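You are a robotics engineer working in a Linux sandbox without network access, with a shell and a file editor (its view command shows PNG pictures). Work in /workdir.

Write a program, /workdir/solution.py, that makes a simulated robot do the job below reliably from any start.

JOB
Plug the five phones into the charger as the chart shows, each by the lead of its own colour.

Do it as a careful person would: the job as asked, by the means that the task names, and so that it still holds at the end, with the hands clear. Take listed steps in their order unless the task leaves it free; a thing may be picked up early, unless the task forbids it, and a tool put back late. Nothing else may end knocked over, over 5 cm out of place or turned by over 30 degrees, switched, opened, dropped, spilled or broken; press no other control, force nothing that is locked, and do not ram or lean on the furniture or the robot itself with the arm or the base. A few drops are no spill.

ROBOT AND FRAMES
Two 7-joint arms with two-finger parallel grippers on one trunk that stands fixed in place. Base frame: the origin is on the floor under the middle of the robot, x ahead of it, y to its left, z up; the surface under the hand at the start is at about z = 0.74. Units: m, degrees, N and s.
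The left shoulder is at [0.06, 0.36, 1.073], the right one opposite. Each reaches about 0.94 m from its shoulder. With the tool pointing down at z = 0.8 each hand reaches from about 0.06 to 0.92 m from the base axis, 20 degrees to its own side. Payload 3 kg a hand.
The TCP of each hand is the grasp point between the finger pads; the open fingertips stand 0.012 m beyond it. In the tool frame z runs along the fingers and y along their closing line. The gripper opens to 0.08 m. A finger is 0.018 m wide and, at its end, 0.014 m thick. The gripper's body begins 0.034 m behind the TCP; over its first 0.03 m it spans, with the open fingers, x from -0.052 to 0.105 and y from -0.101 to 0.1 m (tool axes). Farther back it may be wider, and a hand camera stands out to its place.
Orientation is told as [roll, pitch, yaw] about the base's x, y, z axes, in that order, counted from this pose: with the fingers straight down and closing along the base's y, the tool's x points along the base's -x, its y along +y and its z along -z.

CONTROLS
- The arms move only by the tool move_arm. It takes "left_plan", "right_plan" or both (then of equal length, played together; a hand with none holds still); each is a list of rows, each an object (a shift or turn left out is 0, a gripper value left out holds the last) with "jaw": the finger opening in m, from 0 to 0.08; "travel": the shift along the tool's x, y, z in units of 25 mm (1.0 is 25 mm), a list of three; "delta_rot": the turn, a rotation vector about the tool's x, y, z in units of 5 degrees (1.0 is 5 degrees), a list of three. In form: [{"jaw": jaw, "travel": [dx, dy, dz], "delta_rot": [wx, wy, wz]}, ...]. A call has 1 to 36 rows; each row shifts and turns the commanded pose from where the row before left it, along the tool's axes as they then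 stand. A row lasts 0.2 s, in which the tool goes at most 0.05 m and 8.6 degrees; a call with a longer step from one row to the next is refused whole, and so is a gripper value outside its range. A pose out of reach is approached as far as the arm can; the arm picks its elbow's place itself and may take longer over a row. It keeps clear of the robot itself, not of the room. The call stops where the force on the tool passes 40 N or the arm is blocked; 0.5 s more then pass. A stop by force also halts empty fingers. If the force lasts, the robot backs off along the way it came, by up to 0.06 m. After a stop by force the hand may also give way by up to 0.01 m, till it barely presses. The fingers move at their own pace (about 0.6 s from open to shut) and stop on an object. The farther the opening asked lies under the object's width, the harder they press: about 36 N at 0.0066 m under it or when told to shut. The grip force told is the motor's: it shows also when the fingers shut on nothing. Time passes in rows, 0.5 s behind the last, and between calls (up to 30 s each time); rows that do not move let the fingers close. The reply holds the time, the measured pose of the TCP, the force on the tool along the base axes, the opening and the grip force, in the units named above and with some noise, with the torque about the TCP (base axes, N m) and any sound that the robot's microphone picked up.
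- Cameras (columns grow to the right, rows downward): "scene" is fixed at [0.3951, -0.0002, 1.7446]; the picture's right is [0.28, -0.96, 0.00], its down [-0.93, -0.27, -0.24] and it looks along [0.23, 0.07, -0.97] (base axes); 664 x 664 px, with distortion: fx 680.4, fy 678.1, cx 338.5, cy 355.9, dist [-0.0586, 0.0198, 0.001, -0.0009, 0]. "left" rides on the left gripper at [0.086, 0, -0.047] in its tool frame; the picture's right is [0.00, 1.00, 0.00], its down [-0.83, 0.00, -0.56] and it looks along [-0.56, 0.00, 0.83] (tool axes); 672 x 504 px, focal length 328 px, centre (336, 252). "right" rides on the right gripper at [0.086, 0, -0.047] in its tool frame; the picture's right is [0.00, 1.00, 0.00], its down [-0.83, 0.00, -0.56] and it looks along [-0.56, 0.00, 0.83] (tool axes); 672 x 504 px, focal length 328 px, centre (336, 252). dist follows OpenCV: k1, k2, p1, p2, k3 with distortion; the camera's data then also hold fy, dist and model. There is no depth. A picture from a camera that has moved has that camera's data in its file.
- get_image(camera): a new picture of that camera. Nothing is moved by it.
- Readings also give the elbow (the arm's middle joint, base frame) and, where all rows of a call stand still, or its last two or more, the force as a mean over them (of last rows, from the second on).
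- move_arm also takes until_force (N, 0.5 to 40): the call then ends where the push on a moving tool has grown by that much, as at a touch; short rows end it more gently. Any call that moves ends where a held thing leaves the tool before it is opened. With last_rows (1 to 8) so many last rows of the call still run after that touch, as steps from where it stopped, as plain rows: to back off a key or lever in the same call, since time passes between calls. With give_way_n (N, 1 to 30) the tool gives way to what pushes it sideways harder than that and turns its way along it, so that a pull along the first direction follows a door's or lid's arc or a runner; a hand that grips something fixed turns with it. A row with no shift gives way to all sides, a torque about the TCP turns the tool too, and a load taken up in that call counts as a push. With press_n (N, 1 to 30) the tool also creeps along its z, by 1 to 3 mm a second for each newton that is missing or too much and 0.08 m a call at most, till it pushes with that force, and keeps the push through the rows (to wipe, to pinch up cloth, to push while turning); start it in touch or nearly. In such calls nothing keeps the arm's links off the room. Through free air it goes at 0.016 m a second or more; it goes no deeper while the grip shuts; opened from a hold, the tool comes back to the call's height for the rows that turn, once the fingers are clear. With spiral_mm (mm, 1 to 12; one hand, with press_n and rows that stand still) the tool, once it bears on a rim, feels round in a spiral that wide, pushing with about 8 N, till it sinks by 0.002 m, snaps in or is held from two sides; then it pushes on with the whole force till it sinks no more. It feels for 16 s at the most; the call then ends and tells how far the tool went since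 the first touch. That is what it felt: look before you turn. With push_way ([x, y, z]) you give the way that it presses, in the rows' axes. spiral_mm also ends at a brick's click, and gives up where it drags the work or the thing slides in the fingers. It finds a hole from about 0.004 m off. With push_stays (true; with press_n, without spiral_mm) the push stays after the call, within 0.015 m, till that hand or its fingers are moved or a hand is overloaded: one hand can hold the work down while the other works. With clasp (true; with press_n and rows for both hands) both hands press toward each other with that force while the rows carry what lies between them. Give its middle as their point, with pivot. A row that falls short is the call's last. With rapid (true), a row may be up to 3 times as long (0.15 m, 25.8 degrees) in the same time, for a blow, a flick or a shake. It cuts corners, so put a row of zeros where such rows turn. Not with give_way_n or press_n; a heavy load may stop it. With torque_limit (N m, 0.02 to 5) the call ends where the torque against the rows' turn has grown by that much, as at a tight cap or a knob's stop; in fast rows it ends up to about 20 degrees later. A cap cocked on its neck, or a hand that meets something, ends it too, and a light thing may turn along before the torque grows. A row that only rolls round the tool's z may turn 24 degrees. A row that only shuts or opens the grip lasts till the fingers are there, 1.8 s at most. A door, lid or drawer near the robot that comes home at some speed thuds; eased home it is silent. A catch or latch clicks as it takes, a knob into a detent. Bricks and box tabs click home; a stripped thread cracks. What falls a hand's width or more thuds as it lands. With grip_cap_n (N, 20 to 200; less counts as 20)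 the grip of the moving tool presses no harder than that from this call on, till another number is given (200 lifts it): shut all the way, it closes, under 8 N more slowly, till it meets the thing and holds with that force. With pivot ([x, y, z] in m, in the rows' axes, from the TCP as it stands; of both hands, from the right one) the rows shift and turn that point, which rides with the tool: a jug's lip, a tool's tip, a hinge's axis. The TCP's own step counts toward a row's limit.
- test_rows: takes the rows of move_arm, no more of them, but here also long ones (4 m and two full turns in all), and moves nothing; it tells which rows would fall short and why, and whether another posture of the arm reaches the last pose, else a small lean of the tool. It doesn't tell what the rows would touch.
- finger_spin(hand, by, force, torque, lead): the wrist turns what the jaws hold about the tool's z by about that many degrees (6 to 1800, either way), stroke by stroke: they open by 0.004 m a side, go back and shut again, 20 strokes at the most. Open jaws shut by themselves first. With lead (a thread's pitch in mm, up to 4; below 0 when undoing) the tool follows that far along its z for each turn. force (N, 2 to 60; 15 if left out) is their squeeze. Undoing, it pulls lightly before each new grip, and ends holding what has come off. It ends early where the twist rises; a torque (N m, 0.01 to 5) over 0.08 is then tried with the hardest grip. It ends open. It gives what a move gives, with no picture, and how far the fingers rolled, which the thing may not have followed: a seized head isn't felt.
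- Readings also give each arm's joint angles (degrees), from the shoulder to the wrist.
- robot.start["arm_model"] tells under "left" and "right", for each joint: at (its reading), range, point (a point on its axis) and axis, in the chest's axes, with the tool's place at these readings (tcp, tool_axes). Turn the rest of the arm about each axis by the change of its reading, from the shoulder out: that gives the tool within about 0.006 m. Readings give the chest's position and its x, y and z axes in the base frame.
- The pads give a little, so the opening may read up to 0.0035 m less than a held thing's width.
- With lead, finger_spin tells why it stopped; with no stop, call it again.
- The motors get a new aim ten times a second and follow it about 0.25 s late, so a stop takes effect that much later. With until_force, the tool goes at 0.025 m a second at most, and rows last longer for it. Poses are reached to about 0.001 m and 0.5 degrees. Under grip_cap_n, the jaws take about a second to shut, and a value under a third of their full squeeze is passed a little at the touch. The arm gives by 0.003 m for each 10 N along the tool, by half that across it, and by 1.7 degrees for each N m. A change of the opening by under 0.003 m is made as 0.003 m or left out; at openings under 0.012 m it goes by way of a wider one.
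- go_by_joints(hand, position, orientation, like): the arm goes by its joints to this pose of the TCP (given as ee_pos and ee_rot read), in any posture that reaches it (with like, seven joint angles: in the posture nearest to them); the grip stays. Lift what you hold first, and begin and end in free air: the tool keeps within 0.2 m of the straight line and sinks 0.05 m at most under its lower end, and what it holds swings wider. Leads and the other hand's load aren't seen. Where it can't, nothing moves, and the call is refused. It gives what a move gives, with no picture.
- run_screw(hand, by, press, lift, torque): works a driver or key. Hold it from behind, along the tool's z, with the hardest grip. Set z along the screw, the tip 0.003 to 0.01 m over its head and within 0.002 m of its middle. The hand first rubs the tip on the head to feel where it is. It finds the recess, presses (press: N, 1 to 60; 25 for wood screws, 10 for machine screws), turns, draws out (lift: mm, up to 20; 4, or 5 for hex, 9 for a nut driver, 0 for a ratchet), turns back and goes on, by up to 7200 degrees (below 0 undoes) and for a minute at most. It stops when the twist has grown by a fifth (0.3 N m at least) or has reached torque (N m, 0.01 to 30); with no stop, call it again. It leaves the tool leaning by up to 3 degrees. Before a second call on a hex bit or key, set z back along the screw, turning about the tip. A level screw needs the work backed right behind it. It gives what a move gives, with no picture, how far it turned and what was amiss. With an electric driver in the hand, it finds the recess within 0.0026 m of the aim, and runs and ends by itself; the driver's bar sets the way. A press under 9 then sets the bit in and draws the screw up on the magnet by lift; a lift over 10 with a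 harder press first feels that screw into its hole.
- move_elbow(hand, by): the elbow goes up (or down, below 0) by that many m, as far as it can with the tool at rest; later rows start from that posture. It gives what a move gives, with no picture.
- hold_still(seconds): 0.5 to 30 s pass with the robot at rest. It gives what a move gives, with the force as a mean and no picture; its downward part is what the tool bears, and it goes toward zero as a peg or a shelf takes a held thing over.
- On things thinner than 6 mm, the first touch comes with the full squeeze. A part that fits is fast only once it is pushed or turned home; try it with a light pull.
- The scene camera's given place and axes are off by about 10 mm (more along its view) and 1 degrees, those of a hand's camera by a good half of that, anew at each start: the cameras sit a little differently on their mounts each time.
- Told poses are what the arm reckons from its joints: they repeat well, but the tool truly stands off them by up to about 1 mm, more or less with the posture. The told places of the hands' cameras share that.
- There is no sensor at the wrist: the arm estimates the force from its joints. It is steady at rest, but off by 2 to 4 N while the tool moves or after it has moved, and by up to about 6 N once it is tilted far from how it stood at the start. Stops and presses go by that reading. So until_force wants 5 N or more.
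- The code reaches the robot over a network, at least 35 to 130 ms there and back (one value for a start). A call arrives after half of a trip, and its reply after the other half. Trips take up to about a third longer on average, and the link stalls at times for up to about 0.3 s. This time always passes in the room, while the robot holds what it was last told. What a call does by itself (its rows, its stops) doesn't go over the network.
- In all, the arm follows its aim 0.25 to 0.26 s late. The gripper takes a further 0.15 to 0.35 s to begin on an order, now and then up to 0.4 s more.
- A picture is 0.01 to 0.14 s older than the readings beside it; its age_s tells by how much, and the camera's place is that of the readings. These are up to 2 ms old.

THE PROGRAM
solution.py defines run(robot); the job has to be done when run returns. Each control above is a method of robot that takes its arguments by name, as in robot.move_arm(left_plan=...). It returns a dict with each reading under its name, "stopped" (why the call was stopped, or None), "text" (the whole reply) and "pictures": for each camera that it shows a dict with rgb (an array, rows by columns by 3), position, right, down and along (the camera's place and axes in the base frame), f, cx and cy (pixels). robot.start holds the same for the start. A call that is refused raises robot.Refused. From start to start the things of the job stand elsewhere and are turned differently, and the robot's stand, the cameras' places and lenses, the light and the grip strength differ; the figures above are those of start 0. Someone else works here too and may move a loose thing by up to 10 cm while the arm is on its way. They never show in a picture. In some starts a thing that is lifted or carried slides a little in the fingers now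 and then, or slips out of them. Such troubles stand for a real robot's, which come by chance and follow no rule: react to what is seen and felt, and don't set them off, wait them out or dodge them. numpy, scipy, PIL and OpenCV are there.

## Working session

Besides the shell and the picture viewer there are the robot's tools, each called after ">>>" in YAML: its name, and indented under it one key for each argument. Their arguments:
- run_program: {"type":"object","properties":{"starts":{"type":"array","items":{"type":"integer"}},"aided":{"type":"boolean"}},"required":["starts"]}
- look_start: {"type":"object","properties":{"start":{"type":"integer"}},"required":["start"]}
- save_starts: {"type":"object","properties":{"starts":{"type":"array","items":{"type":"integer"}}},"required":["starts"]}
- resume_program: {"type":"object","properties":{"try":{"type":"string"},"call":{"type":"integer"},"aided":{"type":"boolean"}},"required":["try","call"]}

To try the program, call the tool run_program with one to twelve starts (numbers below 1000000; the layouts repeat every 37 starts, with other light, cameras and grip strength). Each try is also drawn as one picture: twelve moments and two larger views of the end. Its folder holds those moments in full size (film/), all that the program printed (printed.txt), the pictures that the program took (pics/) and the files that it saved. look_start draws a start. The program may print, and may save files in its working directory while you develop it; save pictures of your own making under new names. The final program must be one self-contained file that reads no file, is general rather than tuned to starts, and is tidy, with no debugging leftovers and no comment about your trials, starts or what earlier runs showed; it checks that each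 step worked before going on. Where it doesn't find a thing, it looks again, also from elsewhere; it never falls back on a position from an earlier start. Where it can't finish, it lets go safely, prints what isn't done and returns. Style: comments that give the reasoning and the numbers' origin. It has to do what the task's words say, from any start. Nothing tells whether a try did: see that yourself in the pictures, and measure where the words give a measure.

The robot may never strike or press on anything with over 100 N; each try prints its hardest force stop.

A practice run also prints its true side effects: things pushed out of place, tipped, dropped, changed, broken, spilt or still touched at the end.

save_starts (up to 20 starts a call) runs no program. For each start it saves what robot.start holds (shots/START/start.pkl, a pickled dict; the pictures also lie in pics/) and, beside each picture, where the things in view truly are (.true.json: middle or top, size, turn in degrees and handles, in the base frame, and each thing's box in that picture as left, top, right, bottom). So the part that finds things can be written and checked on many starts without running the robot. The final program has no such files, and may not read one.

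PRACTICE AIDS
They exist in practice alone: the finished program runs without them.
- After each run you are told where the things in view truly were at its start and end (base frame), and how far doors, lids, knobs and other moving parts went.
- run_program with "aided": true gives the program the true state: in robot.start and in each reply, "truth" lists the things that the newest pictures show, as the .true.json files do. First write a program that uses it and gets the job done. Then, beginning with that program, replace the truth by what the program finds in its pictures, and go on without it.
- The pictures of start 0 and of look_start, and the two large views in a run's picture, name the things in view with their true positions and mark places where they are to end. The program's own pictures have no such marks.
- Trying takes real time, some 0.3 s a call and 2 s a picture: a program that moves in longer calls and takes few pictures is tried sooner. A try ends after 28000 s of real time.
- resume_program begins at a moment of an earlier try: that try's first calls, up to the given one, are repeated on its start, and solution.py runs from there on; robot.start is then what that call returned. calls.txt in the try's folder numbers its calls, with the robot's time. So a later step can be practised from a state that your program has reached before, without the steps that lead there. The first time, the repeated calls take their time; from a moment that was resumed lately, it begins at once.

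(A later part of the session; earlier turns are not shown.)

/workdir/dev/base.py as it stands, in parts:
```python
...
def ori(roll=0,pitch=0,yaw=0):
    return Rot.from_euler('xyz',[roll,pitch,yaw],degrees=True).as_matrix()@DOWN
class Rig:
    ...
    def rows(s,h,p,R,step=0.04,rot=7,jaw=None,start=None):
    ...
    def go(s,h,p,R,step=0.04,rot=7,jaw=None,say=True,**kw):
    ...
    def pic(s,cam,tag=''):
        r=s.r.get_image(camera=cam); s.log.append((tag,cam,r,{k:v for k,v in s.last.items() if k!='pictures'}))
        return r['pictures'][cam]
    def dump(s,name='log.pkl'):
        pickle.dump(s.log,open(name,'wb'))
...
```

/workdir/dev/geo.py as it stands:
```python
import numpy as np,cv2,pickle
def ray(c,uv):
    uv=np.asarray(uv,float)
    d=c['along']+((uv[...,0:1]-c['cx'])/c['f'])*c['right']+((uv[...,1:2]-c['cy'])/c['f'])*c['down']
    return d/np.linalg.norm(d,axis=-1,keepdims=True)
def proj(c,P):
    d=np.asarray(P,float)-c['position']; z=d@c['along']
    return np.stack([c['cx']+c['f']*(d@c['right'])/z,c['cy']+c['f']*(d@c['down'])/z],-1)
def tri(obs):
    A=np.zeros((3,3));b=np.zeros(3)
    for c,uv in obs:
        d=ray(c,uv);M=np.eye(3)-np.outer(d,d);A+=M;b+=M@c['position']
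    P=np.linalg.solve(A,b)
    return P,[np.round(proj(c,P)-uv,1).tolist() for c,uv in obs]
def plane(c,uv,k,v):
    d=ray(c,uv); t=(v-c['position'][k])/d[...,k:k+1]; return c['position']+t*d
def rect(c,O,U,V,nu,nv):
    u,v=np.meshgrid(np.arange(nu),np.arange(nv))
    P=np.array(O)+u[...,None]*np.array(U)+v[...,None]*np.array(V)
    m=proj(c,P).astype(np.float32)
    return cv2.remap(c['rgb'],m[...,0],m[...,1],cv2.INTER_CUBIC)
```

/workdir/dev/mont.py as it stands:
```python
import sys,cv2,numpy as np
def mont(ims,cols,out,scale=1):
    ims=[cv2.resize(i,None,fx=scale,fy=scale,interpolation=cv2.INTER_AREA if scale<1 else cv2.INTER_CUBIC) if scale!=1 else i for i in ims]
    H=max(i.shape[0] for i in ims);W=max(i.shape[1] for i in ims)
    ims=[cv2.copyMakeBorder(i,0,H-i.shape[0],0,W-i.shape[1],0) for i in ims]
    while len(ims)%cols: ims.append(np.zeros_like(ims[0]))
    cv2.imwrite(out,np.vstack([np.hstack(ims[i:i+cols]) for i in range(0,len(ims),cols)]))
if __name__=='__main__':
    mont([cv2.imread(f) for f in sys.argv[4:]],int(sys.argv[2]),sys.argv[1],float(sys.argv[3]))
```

```bash
cd /workdir; cut -c1-420 $(ls -d runs/* | tail -1)/printed.txt | sed 's/right want.*\] at//' | head -40
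```

```text
  truth {'name': 'blue small plug', 'centre': [0.76, -0.138, 0.744], 'yaw': -81.0, 'tilt': 90, 'foot_top_z': [0.74, 0.748]}
 [0.7526, -0.1405, 0.7543] [0.0, -10.0, 8.8] F [0.9, 0.9, 0.4] gap 0.0299 0.1  []
right want None at [0.7527, -0.1405, 0.7543] [0.0, -10.0, 8.8] F [0.9, 0.7, 0.3] gap 0.012 36.2  []
--- 0 0
 [0.7584, -0.1512, 0.7852] [-0.2, -9.8, 0.1] F [0.3, -0.3, 2.0] gap 0.012 35.4  []
right want None at [0.7689, -0.1505, 0.7854] [-0.1, -7.4, -0.2] F [-1.2, -1.0, 1.9] gap 0.012 36.0  it sank and bears again, or is held fro ['heard: snap']
   | ['the right tool went since the first touch: [0.0061, 0.0004, 0.0006]', 'heard: snap', 'stops so far: 1, the hardest at 40 N', 'stopped in row 3 (right hand): it sank and bears again, or is held from two sides; the commanded pose is now the measured one']
   took 4.299999999999997
  truth {'name': 'blue small plug', 'centre': [0.776, -0.151, 0.775], 'yaw': -90.0, 'tilt': 86, 'foot_top_z': [0.77, 0.78]}
 [0.7495, -0.1509, 0.7851] [-0.1, -7.4, -0.2] F [-0.1, -0.6, 0.7] gap 0.012 36.0  ['heard: pop']
--- 0 0.003
 [0.7578, -0.1504, 0.7887] [0.1, -10.1, -0.3] F [0.6, 0.6, 0.2] gap 0.012 35.9  []
right want None at [0.7687, -0.1502, 0.7855] [-0.8, -7.7, 0.1] F [-1.0, -0.5, 2.0] gap 0.012 35.9  it sank and bears again, or is held fro ['heard: snap']
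   | ['the right tool went since the first touch: [0.0069, -0.0001, -0.0024]', 'heard: snap', 'stops so far: 1, the hardest at 40 N', 'stopped in row 3 (right hand): it sank and bears again, or is held from two sides; the commanded pose is now the measured one']
   took 5.5
  truth {'name': 'blue small plug', 'centre': [0.776, -0.151, 0.775], 'yaw': -90.0, 'tilt': 86, 'foot_top_z': [0.77, 0.78]}
 [0.7496, -0.1502, 0.785] [-0.8, -7.7, 0.1] F [1.1, -0.5, 1.2] gap 0.012 36.1  ['heard: pop']
--- 0.002 -0.002
 [0.7576, -0.1488, 0.7831] [-0.2, -10.0, -0.1] F [0.5, 0.5, 1.9] gap 0.012 35.8  []
right want None at [0.7687, -0.1509, 0.7855] [0.6, -8.2, -0.1] F [-1.1, -0.7, 1.0] gap 0.012 35.9  it sank and bears again, or is held fro ['heard: snap']
   | ['the right tool went since the first touch: [0.0067, -0.0024, 0.0029]', 'heard: snap', 'stops so far: 1, the hardest at 40 N', 'stopped in row 3 (right hand): it sank and bears again, or is held from two sides; the commanded pose is now the measured one']
   took 6.6000000000000085
  truth {'name': 'blue small plug', 'centre': [0.776, -0.151, 0.775], 'yaw': -90.0, 'tilt': 86, 'foot_top_z': [0.77, 0.78]}
right want None at [0.7687, -0.1509, 0.7856] [0.6, -8.2, -0.1] F [0.4, -0.9, 0.9] gap 0.02 0.0  []
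 [0.7694, -0.1506, 0.825] [0.6, -8.2, -0.1] F [0.7, -1.1, -0.7] gap 0.02 0.0  []
  truth {'name': 'blue large plug', 'centre': [0.751, -0.074, 0.744], 'yaw': -82.0, 'tilt': 90, 'foot_top_z': [0.74, 0.749]}
 [0.74, -0.0747, 0.7551] [-0.2, -9.9, 8.3] F [0.7, -0.4, 0.7] gap 0.0299 0.1  []
right want None at [0.7399, -0.0747, 0.7551] [-0.2, -9.9, 8.3] F [0.5, -0.2, 0.7] gap 0.0161 35.8  []
--- 0 0
 [0.7541, -0.0664, 0.7843] [-0.1, -10.1, -0.2] F [-1.4, -1.4, -0.3] gap 0.0161 36.3  []
right want None at [0.7659, -0.0667, 0.7855] [-0.1, -6.8, 1.9] F [-0.5, 0.5, -0.1] gap 0.0161 35.9  it sank and bears again, or is held fro ['heard: snap']
   | ['the right tool went since the first touch: [0.0083, -0.0002, 0.0014]', 'heard: snap', 'stops so far: 1, the hardest at 40 N', 'stopped in row 3 (right hand): it sank and bears again, or is held from two sides; the commanded pose is now the measured one']
   took 9.600000000000009
  truth {'name': 'blue large plug', 'centre': [0.776, -0.066, 0.775], 'yaw': -88.0, 'tilt': 88, 'foot_top_z': [0.769, 0.78]}
  truth {'name': 'white large plug', 'centre': [0.776, -0.036, 0.774], 'yaw': -91.0, 'tilt': 90, 'foot_top_z': [0.769, 0.779]}
 [0.7414, -0.0661, 0.7846] [-0.1, -6.7, 1.9] F [0.6, 0.4, -0.9] gap 0.0161 36.0  ['heard: pop']
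--- 0 0.003
 [0.7536, -0.0661, 0.7874] [0.0, -10.2, 0.3] F [-1.4, -1.0, -0.7] gap 0.0161 35.7  []
right want None at [0.766, -0.0662, 0.7853] [-0.6, -7.2, 1.3] F [0.8, 0.6, -0.4] gap 0.0161 35.5  it sank and bears again, or is held fro ['heard: snap']
   | ['the right tool went since the first touch: [0.0093, -0.0001, -0.0023]', 'heard: snap', 'stops so far: 1, the hardest at 40 N', 'stopped in row 3 (right hand): it sank and bears again, or is held from two sides; the commanded pose is now the measured one']
```

```bash
cd /workdir; cat > dev/e4.py <<'EOF'
def run(robot):
    g=Rig(robot)
    for h,s in (('left',1),('right',-1)):
        g.go(h,[0.45,s*0.42,1.02],ori(),say=0)
    for h,s in (('left',1),('right',-1)):
        g.go(h,[0.47,s*0.2,0.90],ori(0,20,0),say=0,jaw=0.0); g.last=robot.move_arm(**{h+'_plan':[{}]*4}); g.pic(h,'closed')
        g.last=robot.move_arm(**{h+'_plan':[{'jaw':0.08},{},{}]}); g.pic(h,'open')
        g.go(h,[0.58,s*0.14,0.98],ori(0,-10,0),say=0); g.last=robot.move_arm(**{h+'_plan':[{}]*2}); g.pic(h,'rack')
        g.go(h,[0.62,s*0.14,0.95],ori(0,5,0),say=0); g.last=robot.move_arm(**{h+'_plan':[{}]*2}); g.pic(h,'survey')
        g.go(h,[0.45,s*0.42,1.02],ori(),say=0)
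    g.dump()
EOF
cat dev/base.py dev/e4.py > solution.py
```

```text
(no output)
```

>>> run_program:
  starts: [0,1,9,10,16,26]
  aided: true

```text
start 0: the program ran to its end; ended at 32 s after 26 calls; force stops 0; side effects: none; picture: runs/008_start0/film.png
truly, at the start (base frame, m): red charging lead middle [0.638, 0.331, 0.742]; red small plug middle [0.77, 0.3, 0.744], turned -117.0 degrees; red large plug middle [0.741, 0.242, 0.744], turned -117.0 degrees; yellow charging lead middle [0.477, 0.034, 0.741]; yellow small plug middle [0.601, 0.089, 0.744], turned -80.0 degrees; yellow large plug middle [0.613, 0.026, 0.744], turned -80.0 degrees; green charging lead middle [0.567, 0.058, 0.744]; green small plug middle [0.698, 0.086, 0.744], turned -94.0 degrees; green large plug middle [0.694, 0.022, 0.744], turned -94.0 degrees; blue charging lead middle [0.625, -0.126, 0.742]; blue small plug middle [0.76, -0.138, 0.744], turned -81.0 degrees; blue large plug middle [0.751, -0.074, 0.744], turned -81.0 degrees; white charging lead middle [0.591, -0.25, 0.742]; white small plug middle [0.722, -0.284, 0.744], turned -91.0 degrees; white large plug middle [0.724, -0.22, 0.744], turned -91.0 degrees; phone body middle [0.577, -0.518, 0.748], turned -90.0 degrees
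truly, at the end (base frame, m): red charging lead middle [0.638, 0.331, 0.742]; red small plug middle [0.77, 0.3, 0.744], turned -117.0 degrees; red large plug middle [0.741, 0.242, 0.744], turned -117.0 degrees; yellow charging lead middle [0.477, 0.034, 0.741]; yellow small plug middle [0.601, 0.089, 0.744], turned -80.0 degrees; yellow large plug middle [0.613, 0.026, 0.744], turned -80.0 degrees; green charging lead middle [0.567, 0.058, 0.744]; green small plug middle [0.698, 0.086, 0.744], turned -94.0 degrees; green large plug middle [0.694, 0.022, 0.744], turned -94.0 degrees; blue charging lead middle [0.625, -0.126, 0.742]; blue small plug middle [0.76, -0.138, 0.744], turned -81.0 degrees; blue large plug middle [0.751, -0.074, 0.744], turned -81.0 degrees; white charging lead middle [0.591, -0.25, 0.742]; white small plug middle [0.722, -0.284, 0.744], turned -91.0 degrees; white large plug middle [0.724, -0.22, 0.744], turned -91.0 degrees; phone body middle [0.577, -0.518, 0.748], turned -90.0 degrees
truly, parts that move: brown box right front ear turns from 90 (shut) to 0 (open) degrees: -0 at the start, -0 to -0 on the way, -0 at the end

start 1: the program ran to its end; ended at 32 s after 26 calls; force stops 0; side effects: none; picture: runs/008_start1/film.png
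truly, at the start (base frame, m): red charging lead middle [0.586, 0.337, 0.742]; red small plug middle [0.713, 0.288, 0.744], turned -125.0 degrees; red large plug middle [0.676, 0.236, 0.744], turned -125.0 degrees; yellow charging lead middle [0.531, 0.147, 0.742]; yellow small plug middle [0.665, 0.169, 0.744], turned -94.0 degrees; yellow large plug middle [0.661, 0.106, 0.744], turned -94.0 degrees; green charging lead middle [0.57, -0.016, 0.742]; green small plug middle [0.688, 0.051, 0.744], turned -74.0 degrees; green large plug middle [0.706, -0.011, 0.744], turned -74.0 degrees; blue charging lead middle [0.529, -0.111, 0.743]; blue small plug middle [0.661, -0.138, 0.744], turned -90.0 degrees; blue large plug middle [0.661, -0.074, 0.744], turned -86.0 degrees; white charging lead middle [0.475, -0.166, 0.743]; white small plug middle [0.589, -0.252, 0.744], turned -116.0 degrees; white large plug middle [0.596, -0.197, 0.745], turned -120.0 degrees; boxed battery middle [0.649, 0.51, 0.748], turned -90.0 degrees
truly, at the end (base frame, m): red charging lead middle [0.586, 0.337, 0.742]; red small plug middle [0.713, 0.288, 0.744], turned -125.0 degrees; red large plug middle [0.676, 0.236, 0.744], turned -125.0 degrees; yellow charging lead middle [0.531, 0.147, 0.742]; yellow small plug middle [0.665, 0.169, 0.744], turned -94.0 degrees; yellow large plug middle [0.661, 0.106, 0.744], turned -94.0 degrees; green charging lead middle [0.57, -0.016, 0.742]; green small plug middle [0.688, 0.051, 0.744], turned -74.0 degrees; green large plug middle [0.706, -0.011, 0.744], turned -74.0 degrees; blue charging lead middle [0.529, -0.111, 0.743]; blue small plug middle [0.661, -0.138, 0.744], turned -90.0 degrees; blue large plug middle [0.661, -0.074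, 0.744], turned -86.0 degrees; white charging lead middle [0.475, -0.166, 0.743]; white small plug middle [0.589, -0.252, 0.744], turned -116.0 degrees; white large plug middle [0.596, -0.197, 0.745], turned -120.0 degrees; phone body middle [0.527, -0.518, 0.748], turned -90.0 degrees

start 9: the program ran to its end; ended at 32 s after 26 calls; force stops 0; side effects: none; picture: runs/008_start9/film.png
truly, at the start (base frame, m): red charging lead middle [0.547, 0.197, 0.742]; red small plug middle [0.647, 0.289, 0.744], turned -61.0 degrees; red large plug middle [0.678, 0.233, 0.744], turned -61.0 degrees; yellow charging lead middle [0.53, 0.007, 0.743]; yellow small plug middle [0.665, 0.048, 0.744], turned -84.0 degrees; yellow large plug middle [0.659, -0.02, 0.745], turned -86.0 degrees; green charging lead middle [0.619, 0.004, 0.743]; green small plug middle [0.756, -0.001, 0.744], turned -106.0 degrees; green large plug middle [0.735, -0.061, 0.744], turned -102.0 degrees; blue charging lead middle [0.524, -0.059, 0.744]; blue small plug middle [0.637, -0.135, 0.744], turned -109.0 degrees; blue large plug middle [0.659, -0.074, 0.744], turned -109.0 degrees; white charging lead middle [0.611, -0.297, 0.742]; white small plug middle [0.746, -0.277, 0.744], turned -68.0 degrees; white large plug middle [0.722, -0.218, 0.744], turned -68.0 degrees; boxed battery middle [0.699, 0.46, 0.748], turned -90.0 degrees
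truly, at the end (base frame, m): red charging lead middle [0.547, 0.197, 0.742]; red small plug middle [0.647, 0.289, 0.744], turned -61.0 degrees; red large plug middle [0.678, 0.233, 0.744], turned -61.0 degrees; yellow charging lead middle [0.53, 0.007, 0.743]; yellow small plug middle [0.665, 0.048, 0.744], turned -84.0 degrees; yellow large plug middle [0.659, -0.02, 0.745], turned -86.0 degrees; green charging lead middle [0.619, 0.004, 0.743]; green small plug middle [0.756, -0.001, 0.744], turned -106.0 degrees; green large plug middle [0.735, -0.061, 0.744], turned -102.0 degrees; blue charging lead middle [0.524, -0.059, 0.744]; blue small plug middle [0.637, -0.135, 0.744], turned -109.0 degrees; blue large plug middle [0.659, -0.074, 0.744], turned -109.0 degrees; white charging lead middle [0.611, -0.297, 0.742]; white small plug middle [0.746, -0.277, 0.744], turned -68.0 degrees; white large plug middle [0.722, -0.218, 0.744], turned -68.0 degrees; phone body middle [0.577, -0.568, 0.748], turned -90.0 degrees
truly, parts that move: brown box right front ear turns from 90 (shut) to 0 (open) degrees: -0 at the start, -0 to -0 on the way, -0 at the end

start 10: the program ran to its end; ended at 32 s after 26 calls; force stops 0; side effects: none; picture: runs/008_start10/film.png
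truly, at the start (base frame, m): red charging lead middle [0.526, 0.146, 0.742]; red small plug middle [0.649, 0.204, 0.744], turned -78.0 degrees; red large plug middle [0.662, 0.141, 0.744], turned -78.0 degrees; yellow charging lead middle [0.446, -0.045, 0.742]; yellow small plug middle [0.581, -0.037, 0.744], turned -100.0 degrees; yellow large plug middle [0.57, -0.1, 0.744], turned -100.0 degrees; green charging lead middle [0.491, -0.146, 0.742]; green small plug middle [0.628, -0.107, 0.744], turned -83.0 degrees; green large plug middle [0.617, -0.166, 0.744], turned -88.0 degrees; blue charging lead middle [0.558, -0.193, 0.745]; blue small plug middle [0.626, -0.089, 0.75], turned -26.0 degrees; blue large plug middle [0.693, -0.186, 0.744], turned -88.0 degrees; white charging lead middle [0.585, -0.292, 0.743]; white small plug middle [0.678, -0.391, 0.744], turned -123.0 degrees; white large plug middle [0.713, -0.337, 0.744], turned -121.0 degrees
truly, at the end (base frame, m): red charging lead middle [0.526, 0.146, 0.742]; red small plug middle [0.649, 0.204, 0.744], turned -78.0 degrees; red large plug middle [0.662, 0.141, 0.744], turned -78.0 degrees; yellow charging lead middle [0.446, -0.045, 0.742]; yellow small plug middle [0.581, -0.037, 0.744], turned -100.0 degrees; yellow large plug middle [0.57, -0.1, 0.744], turned -100.0 degrees; green charging lead middle [0.491, -0.146, 0.742]; green small plug middle [0.628, -0.107, 0.744], turned -83.0 degrees; green large plug middle [0.617, -0.166, 0.744], turned -88.0 degrees; blue charging lead middle [0.558, -0.193, 0.745]; blue small plug middle [0.626, -0.089, 0.75], turned -26.0 degrees; blue large plug middle [0.693, -0.186, 0.744], turned -88.0 degrees; white charging lead middle [0.585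, -0.292, 0.743]; white small plug middle [0.678, -0.391, 0.744], turned -123.0 degrees; white large plug middle [0.713, -0.337, 0.744], turned -121.0 degrees; boxed battery middle [0.649, 0.36, 0.748], turned -90.0 degrees
truly, parts that move: brown box right side turns from 90 (shut) to 0 (open) degrees: 0 at the start, 0 to 0 on the way, 0 at the end

start 16: the program ran to its end; ended at 33 s after 26 calls; force stops 0; side effects: none; picture: runs/008_start16/film.png
truly, at the start (base frame, m): red charging lead middle [0.426, 0.194, 0.742]; red small plug middle [0.561, 0.185, 0.744], turned -107.0 degrees; red large plug middle [0.542, 0.124, 0.744], turned -107.0 degrees; yellow charging lead middle [0.39, 0.023, 0.742]; yellow small plug middle [0.522, -0.006, 0.744], turned -117.0 degrees; yellow large plug middle [0.494, -0.064, 0.744], turned -115.0 degrees; green charging lead middle [0.535, 0.005, 0.742]; green small plug middle [0.668, -0.026, 0.744], turned -116.0 degrees; green large plug middle [0.638, -0.082, 0.744], turned -117.0 degrees; blue charging lead middle [0.497, -0.156, 0.742]; blue small plug middle [0.623, -0.205, 0.744], turned -98.0 degrees; blue large plug middle [0.632, -0.142, 0.744], turned -98.0 degrees; white charging lead middle [0.461, -0.231, 0.742]; white small plug middle [0.572, -0.309, 0.744], turned -111.0 degrees; white large plug middle [0.596, -0.249, 0.744], turned -111.0 degrees; boxed battery middle [0.599, 0.41, 0.748], turned -90.0 degrees
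truly, at the end (base frame, m): red charging lead middle [0.426, 0.194, 0.742]; red small plug middle [0.561, 0.185, 0.744], turned -107.0 degrees; red large plug middle [0.542, 0.124, 0.744], turned -107.0 degrees; yellow charging lead middle [0.39, 0.023, 0.742]; yellow small plug middle [0.522, -0.006, 0.744], turned -117.0 degrees; yellow large plug middle [0.494, -0.064, 0.744], turned -115.0 degrees; green charging lead middle [0.535, 0.005, 0.742]; green small plug middle [0.668, -0.026, 0.744], turned -116.0 degrees; green large plug middle [0.638, -0.082, 0.744], turned -117.0 degrees; blue charging lead middle [0.497, -0.156, 0.742]; blue small plug middle [0.623, -0.205, 0.744], turned -98.0 degrees; blue large plug middle [0.632, -0.142, 0.744], turned -98.0 degrees; white charging lead middle [0.461, -0.231, 0.742]; white small plug middle [0.572, -0.309, 0.744], turned -111.0 degrees; white large plug middle [0.596, -0.249, 0.744], turned -111.0 degrees; brown box right front ear middle [0.463, 0.532, 0.741], turned to -0.0 degrees (shut 90.0, open 0.0)
truly, parts that move: brown box right front ear turns from 90 (shut) to 0 (open) degrees: -0 at the start, -0 to -0 on the way, -0 at the end

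start 26: the program ran to its end; ended at 34 s after 26 calls; force stops 0; side effects: none; picture: runs/008_start26/film.png
truly, at the start (base frame, m): red charging lead middle [0.414, 0.189, 0.742]; red small plug middle [0.546, 0.221, 0.744], turned -90.0 degrees; red large plug middle [0.546, 0.157, 0.744], turned -90.0 degrees; yellow charging lead middle [0.408, 0.005, 0.743]; yellow small plug middle [0.515, 0.089, 0.744], turned -65.0 degrees; yellow large plug middle [0.538, 0.039, 0.745], turned -61.0 degrees; green charging lead middle [0.504, 0.071, 0.745]; green small plug middle [0.638, 0.065, 0.744], turned -111.0 degrees; green large plug middle [0.615, 0.005, 0.744], turned -112.0 degrees; blue charging lead middle [0.5, -0.035, 0.743]; blue small plug middle [0.585, -0.137, 0.744], turned -119.0 degrees; blue large plug middle [0.638, -0.073, 0.744], turned -120.0 degrees; white charging lead middle [0.52, -0.116, 0.743]; white small plug middle [0.638, -0.184, 0.744], turned -107.0 degrees; white large plug middle [0.655, -0.122, 0.744], turned -109.0 degrees; charging chart middle [0.929, 0.051, 0.847], turned -94.0 degrees
truly, at the end (base frame, m): red charging lead middle [0.414, 0.189, 0.742]; red small plug middle [0.546, 0.221, 0.744], turned -90.0 degrees; red large plug middle [0.546, 0.157, 0.744], turned -90.0 degrees; yellow charging lead middle [0.408, 0.005, 0.743]; yellow small plug middle [0.515, 0.089, 0.744], turned -65.0 degrees; yellow large plug middle [0.538, 0.039, 0.745], turned -61.0 degrees; green charging lead middle [0.504, 0.071, 0.745]; green small plug middle [0.638, 0.065, 0.744], turned -111.0 degrees; green large plug middle [0.615, 0.005, 0.744], turned -112.0 degrees; blue charging lead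 middle [0.5, -0.035, 0.743]; blue small plug middle [0.585, -0.137, 0.744], turned -119.0 degrees; blue large plug middle [0.638, -0.073, 0.744], turned -120.0 degrees; white charging lead middle [0.52, -0.116, 0.743]; white small plug middle [0.638, -0.184, 0.744], turned -107.0 degrees; white large plug middle [0.655, -0.122, 0.744], turned -109.0 degrees; phone body middle [0.477, -0.518, 0.748], turned -90.0 degrees
truly, parts that move: brown box right front ear turns from 90 (shut) to 0 (open) degrees: -0 at the start, -0 to -0 on the way, -0 at the end
```

```bash
cd /workdir; ls runs; cat > dev/t4.py <<'EOF'
import sys,glob;sys.path.insert(0,'dev')
from geo import *
from mont import mont
ims=[]
for d in sorted(glob.glob('runs/*'))[-6:][1:5]:
    L=pickle.load(open(d+'/log.pkl','rb'))
    ims+=[L[i][2]['pictures'][L[i][1]]['rgb'][...,::-1] for i in (0,2,6,7)]
mont(ims,4,'v/a.png',0.72)
EOF
python3 dev/t4.py
```

```text
003_start0
004_start0
005_start0
006_start0
007_start0
008_start0
008_start1
008_start10
008_start16
008_start26
008_start9
```

View /workdir/v/a.png

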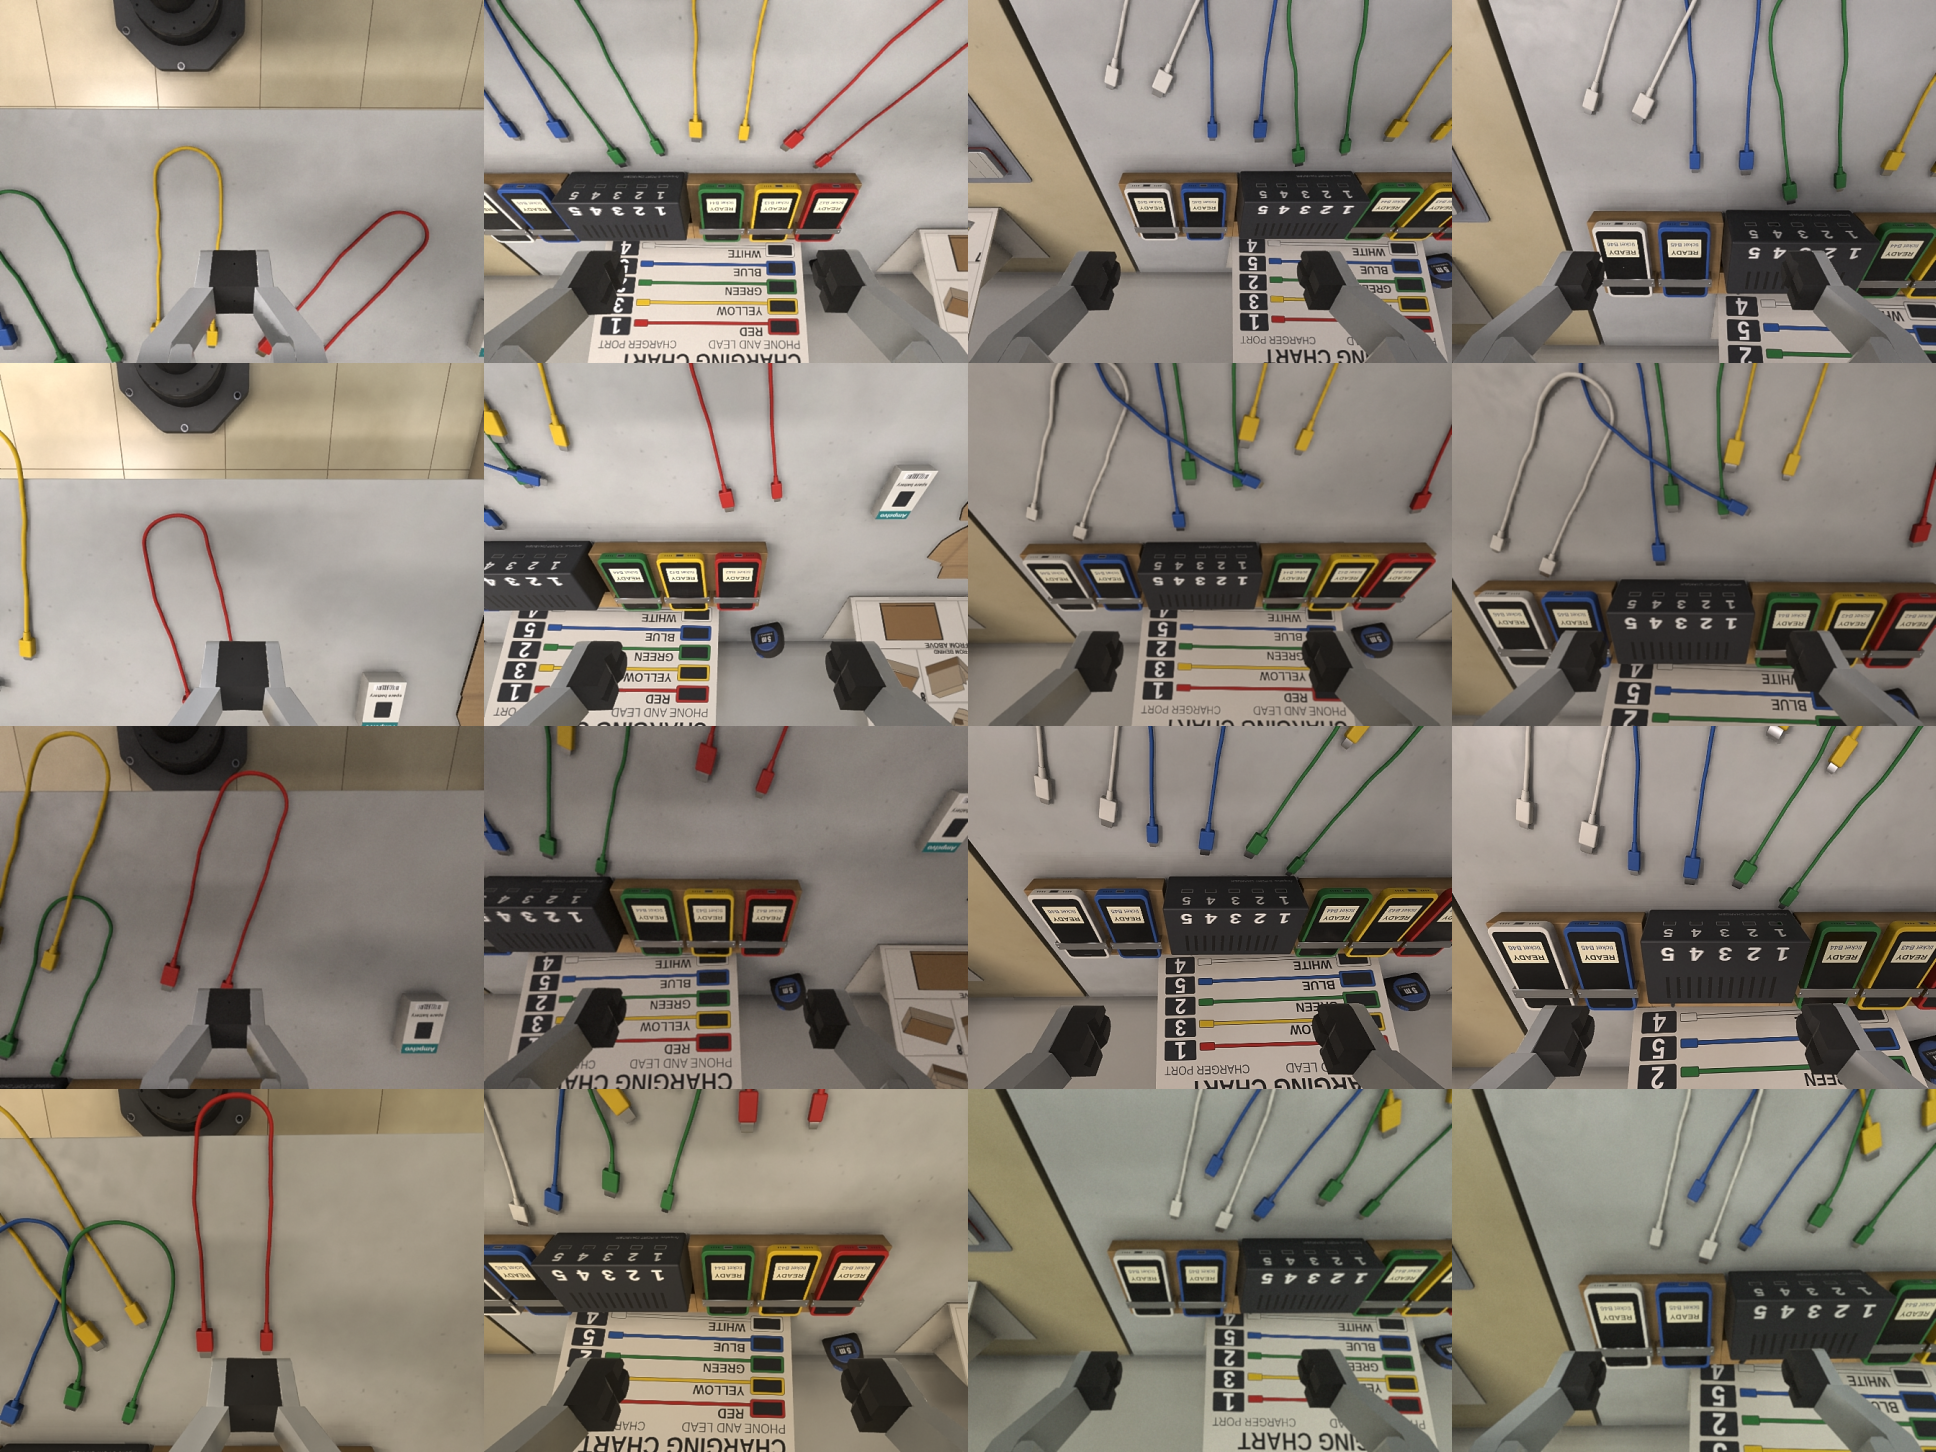

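```bash
cd /workdir; mkdir -p dev/src; cat > dev/src/a_head.py <<'EOF'
"""Plug five phones into a charger as its chart shows, each by the lead of its own colour.

1. Each hand calibrates its camera on its own finger pads and on the rack's ports.
2. The chart is read by comparing its digits with those on the charger.
3. Plug by plug: survey the table, choose the plug that lies most freely, look at it
   from near, pinch it by its sides, carry it to its port and push till it snaps.
4. All ten ports are looked at again; a plug that has come out is put back.

Units are metres, degrees and newtons. Sizes of things were measured by triangulation
with the hand cameras; those of the robot are from its description.
"""
import itertools

import cv2
import numpy as np
from scipy import ndimage
from scipy.optimize import least_squares, linear_sum_assignment
from scipy.spatial.transform import Rotation

MM = 0.001
UP = np.array([0.0, 0.0, 1.0])
COLOURS = ("red", "yellow", "green", "blue", "white")
SIDE = {"left": 1, "right": -1}
TABLE_Z = 0.74

EOF
cat > dev/src/b_cam.py <<'EOF'

# ---------------------------------------------------------------- geometry and pictures

def tool_axes(roll=0.0, pitch=0.0, yaw=0.0):
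    """The tool's axes (columns) for angles as the robot tells them."""
    turn = Rotation.from_euler("xyz", [roll, pitch, yaw], degrees=True).as_matrix()
    return turn @ np.diag([-1.0, 1.0, -1.0])


def unit(v):
    return v / np.maximum(np.linalg.norm(v, axis=-1, keepdims=True), 1e-12)


def wrap(angle):
    return (angle + 180.0) % 360.0 - 180.0


def grid(*axes):
    """All combinations of the given values, as an array of shape (n1, n2, ..., len(axes))."""
    return np.stack(np.meshgrid(*axes, indexing="ij"), axis=-1)


def lookup(image, uv, outside=0.0):
    """The image's values at the pixel places uv (any shape, last axis column and row)."""
    flat = np.asarray(uv, np.float32).reshape(-1, 2)
    count = len(flat)
    # OpenCV's maps may not be over 32767 long, so the points are folded into rows.
    flat = np.pad(flat, ((0, -count % 256), (0, 0))).reshape(-1, 256, 2)
    values = cv2.remap(image, flat, None, cv2.INTER_LINEAR,
                       borderMode=cv2.BORDER_CONSTANT, borderValue=(outside,) * 4)
    tail = image.shape[2:]
    return values.reshape((-1,) + tail)[:count].reshape(np.shape(uv)[:-1] + tail)


def blur(image, sigma):
    return cv2.GaussianBlur(image, (0, 0), sigma)


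class Frame:
    """A place with axes: x ahead, y to the left, z up when its angles are zero."""

    def __init__(self, origin, yaw=0.0, pitch=0.0, roll=0.0):
        self.origin = np.array(origin, float)
        self.yaw, self.pitch, self.roll = yaw, pitch, roll
        self.axes = Rotation.from_euler("xyz", [roll, pitch, yaw], degrees=True).as_matrix()

    def world(self, local):
        return self.origin + np.asarray(local, float) @ self.axes.T

    def local(self, world):
        return (np.asarray(world, float) - self.origin) @ self.axes


class View:
    """A hand camera's picture and place. mount is the camera's shift (m) and turn (rad)
    from its told place, in its own axes."""

    def __init__(self, picture, mount):
        self.picture = picture
        told = np.column_stack([picture["right"], picture["down"], picture["along"]])
        self.position = picture["position"] + told @ mount[:3]
        self.axes = told @ Rotation.from_rotvec(mount[3:]).as_matrix()
        self.focal = picture["f"]
        self.centre = np.array([picture["cx"], picture["cy"]])
        self.rgb = picture["rgb"]

    def grey(self):
        return self.rgb.astype(np.float32).mean(axis=2)

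    def project(self, points):
        local = (points - self.position) @ self.axes
        return self.centre + self.focal * local[..., :2] / np.maximum(local[..., 2:], MM)

    def sees(self, points, margin=4):
        uv = self.project(points)
        size = np.array(self.rgb.shape[1::-1])
        return np.all((uv >= margin) & (uv < size - margin), axis=-1)

    def on_level(self, uv, z):
        """Where the lines of sight through the pixels uv meet the level z."""
        flat = (np.asarray(uv, float) - self.centre) / self.focal
        rays = flat @ self.axes[:, :2].T + self.axes[:, 2]
        return self.position + rays * (z - self.position[2]) / np.minimum(rays[..., 2:], -1e-3)


def in_tool_frame(picture):
    """The same picture, with the camera's told place given in the tool's axes."""
    tcp, axes = picture["tcp"], picture["tool_axes"]
    turned = {key: picture[key] @ axes for key in ("right", "down", "along")}
    return dict(picture, position=(picture["position"] - tcp) @ axes, **turned)


def summit(values):
    """The place of the highest value along the last axis, refined by a parabola."""
    k = np.clip(values.argmax(axis=-1), 1, values.shape[-1] - 2)[..., None]
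    before, top, after = (np.take_along_axis(values, k + i, -1)[..., 0] for i in (-1, 0, 1))
    bend = np.maximum(2 * top - before - after, 1e-9)
    return k[..., 0] + np.clip((after - before) / (2 * bend), -1, 1)

EOF
cat > dev/src/c_pads.py <<'EOF'

# ---------------------------------------------------------------- finger pads

# The dark side of a pad that faces the camera, in tool axes: it lies half a finger's
# width from the TCP, is PAD_THICK across, and runs from PAD_END back to PAD_ROOT.
PAD_SIDE, PAD_THICK, PAD_END, PAD_ROOT = 9 * MM, 8.4 * MM, 10.3 * MM, -5 * MM


def pad_edges(gap):
    """Points on the pads' dark outline, and the way from dark to pale at each."""
    points, outward = [], []
    for side in (-1, 1):
        for z in np.linspace(PAD_ROOT, PAD_END - 1.5 * MM, 10):
            points.append([PAD_SIDE, side * (gap / 2 + PAD_THICK), z])
            outward.append([0, side, 0])
        for y in np.linspace(2 * MM, PAD_THICK - MM, 10):
            points.append([PAD_SIDE, side * (gap / 2 + y), PAD_END])
            outward.append([0, 0, 1])
    return np.array(points), np.array(outward, float)


def find_pads(pictures):
    """Find the pads in pictures with different openings, taken against the pale table.

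    Returns a first mount (its shift only) and the edges seen, or None."""
    pictures = [in_tool_frame(picture) for picture in pictures]
    # The camera may sit 10 mm beside its told place, and three times that along its view.
    shifts = grid(*[np.arange(-n, n + 1) * s * MM for n, s in ((14, 1), (14, 1), (22, 1.5))])
    shifts = shifts.reshape(-1, 3)
    score = np.zeros(len(shifts))
    for picture in pictures:
        view = View(picture, np.zeros(6))
        light = np.log(blur(view.grey(), 1.5) + 10)
        points, outward = pad_edges(picture["gap"])
        moved = points - (shifts @ view.axes.T)[:, None]
        step = (lookup(light, view.project(moved + MM * outward), np.nan)
                - lookup(light, view.project(moved - MM * outward), np.nan))
        score += np.clip(np.nan_to_num(step), -0.6, 0.6).mean(axis=1) / len(pictures)
    # A pad is under half as bright as what borders it: a true fit scores nearly 0.6.
    if score.max() < 0.4:
        return None
    mount = np.r_[shifts[score > score.max() - 0.01].mean(axis=0), np.zeros(3)]
    edges = []
    offsets = np.arange(-8, 8.1, 0.5)
    for picture in pictures:
        view = View(picture, mount)
        points, outward = pad_edges(picture["gap"])
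        uv = view.project(points)
        along = unit(view.project(points + MM * np.cross(outward, [1, 0, 0])) - uv)
        normal = along[:, ::-1] * [1, -1]
        normal *= np.sign(np.sum(normal * (view.project(points + MM * outward) - uv), 1))[:, None]
        profile = lookup(blur(view.grey(), 0.8), uv[:, None] + offsets[:, None] * normal[:, None])
        found = offsets[0] + 0.5 * summit(np.gradient(profile, axis=1))
        edges.append((picture, points, uv + found[:, None] * normal, normal))
    return mount, edges


def pad_errors(edges, mount):
    """How far (px) the edges seen lie from where this mount puts them."""
    return np.concatenate([np.sum((View(picture, mount).project(points) - uv) * normal, axis=1)
                           for picture, points, uv, normal in edges])

EOF
cat > dev/lib.py <<'EOF'
import glob,pickle,sys,os
sys.path.insert(0,'/workdir/dev')
from mont import mont
for _f in sorted(glob.glob('/workdir/dev/src/*.py')): exec(compile(open(_f).read(),_f,'exec'))
np.set_printoptions(precision=4,suppress=True,linewidth=160)
def oldlog(d):
    out={}
    for tag,h,r,l in pickle.load(open(d+'/log.pkl','rb')):
        p=dict(r['pictures'][h],tcp=np.array(l[h+'_ee_pos']),tool_axes=tool_axes(*l[h+'_ee_rot']),gap=l[h+'_finger_gap'],truth=r.get('truth'))
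        out.setdefault(h,{}).setdefault(tag,[]).append(p)
    return out
EOF
cat > dev/t5.py <<'EOF'
exec(open('dev/lib.py').read())
import time
ims=[]
for d in sorted(glob.glob('runs/008*')):
    L=oldlog(d)
    for h in L:
        t=time.time()
        m,e=find_pads(L[h]['closed']+L[h]['open'])
        s=least_squares(lambda x:np.r_[pad_errors(e,x),x[3:]/0.01],m,loss='soft_l1',x_scale=0.01)
        print(d,h,m[:3],s.x,np.abs(pad_errors(e,s.x)).mean().round(2),in_tool_frame(L[h]['closed'][0])['position'],round(time.time()-t,2))
        v=View(L[h]['rack'][0],s.x)
        P=grid(np.arange(0.98,0.64,-0.001),np.arange(0.45,-0.45,-0.001),[0.781])[:,:,0]
        ims.append(lookup(v.rgb,v.project(P))[...,::-1])
        if d.endswith('start0'): print(pad_errors(e,s.x).round(1))
mont(ims[:6],2,'v/a.png')
EOF
python3 dev/t5.py
```

```text
runs/008_start0 left [-0.002   0.003  -0.0075] [-0.0028  0.0031 -0.0064  0.0017  0.0058  0.002 ] 0.53 [ 0.0863  0.0005 -0.0472] 0.55
[ 1.4  1.1  1.4  1.4  1.2  1.1  1.4  1.3  1.   1.2  0.4  0.4  0.3  0.1  0.1  0.1  0.   0.   0.1  0.3  1.1  1.3  1.   1.3  1.   1.1  0.8  0.8  0.5  0.8  0.9
  0.9  0.7  0.8  0.8  0.7  0.6  0.5  0.4  0.2 -0.6 -0.5 -0.1 -0.4 -0.  -0.1 -0.3 -0.2 -0.2  0.3 -0.3 -0.4 -0.4 -0.3 -0.3 -0.3 -0.3 -0.3 -0.3 -0.2  0.   0.3
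  0.1 -0.2 -0.1 -0.5 -0.1 -0.3 -0.1 -0.1  0.1 -0.4 -0.5 -0.4 -0.4 -0.6 -0.6 -0.6 -0.6 -0.6]
runs/008_start0 right [0.006  0.0005 0.0217] [ 0.0066  0.0008  0.0213  0.0037 -0.0141 -0.013 ] 0.67 [ 0.0862 -0.0007 -0.0469] 0.36
[ 8.3  0.8  0.6  1.2  1.1  1.4  1.7  1.6  1.8  1.6  0.5  0.5  0.4  0.4  0.4 -0.  -0.   0.1  0.1  0.1  1.2  1.3  1.1  1.5  1.2  1.4  1.4  1.6  1.7  1.5  0.1
  0.  -0.  -0.1 -0.2 -0.2 -0.3 -0.3 -0.3 -0.4  2.8 -1.3 -0.9 -0.4 -0.5 -0.2 -0.2  0.1  0.1  0.2  0.  -0.   0.  -0.  -0.5 -0.5 -0.4 -0.4  0.3  0.6 -0.5 -0.1
 -0.3 -0.2 -0.5 -0.3 -0.2 -0.5 -0.1  1.3  0.2  0.2  0.1  0.1 -0.  -0.  -0.2 -0.2 -0.3  0.5]
runs/008_start1 left [0.0033 0.0053 0.0008] [0.0029 0.0055 0.0014 0.0003 0.0074 0.004 ] 0.88 [ 0.0856 -0.0005 -0.0468] 0.35
runs/008_start1 right [ 0.001   0.0025 -0.0053] [ 0.0017  0.0027 -0.0045  0.0008 -0.0026  0.0024] 0.79 [ 0.0853 -0.0006 -0.0476] 0.33
runs/008_start10 left [ 0.     -0.0025  0.0067] [ 0.0001 -0.0029  0.0068  0.0002 -0.002  -0.0015] 0.46 [ 0.0858  0.     -0.0469] 0.35
runs/008_start10 right [-0.001  -0.003  -0.0045] [-0.0017 -0.0028 -0.004   0.0031  0.005  -0.0006] 0.68 [ 0.086   0.0003 -0.0467] 0.35
runs/008_start16 left [ 0.005  -0.001  -0.0045] [ 0.0055 -0.0016 -0.0046 -0.0032 -0.0041 -0.0047] 0.64 [ 0.086  -0.0004 -0.0472] 0.35
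runs/008_start16 right [ 0.     -0.003   0.0075] [-0.0006 -0.0024  0.0081  0.0015  0.0066  0.0053] 0.63 [ 0.0857 -0.0003 -0.047 ] 0.34
runs/008_start26 left [-0.0025  0.002   0.012 ] [-0.0013  0.0019  0.0125 -0.0026 -0.0141  0.0033] 0.58 [ 0.0856 -0.0005 -0.0471] 0.36
runs/008_start26 right [ 0.0005 -0.002  -0.006 ] [ 0.0004 -0.0017 -0.0054  0.0006  0.0075  0.0089] 0.71 [ 0.0854 -0.0005 -0.0476] 0.35
runs/008_start9 left [ 0.002   0.     -0.0045] [ 0.0026 -0.0001 -0.0038 -0.0001 -0.0052  0.0113] 0.42 [ 0.086   0.0001 -0.0467] 0.33
runs/008_start9 right [0.003 0.002 0.   ] [ 0.0023  0.0026  0.0018  0.0048  0.0045 -0.0046] 0.48 [ 0.0864  0.0001 -0.0468] 0.49
```

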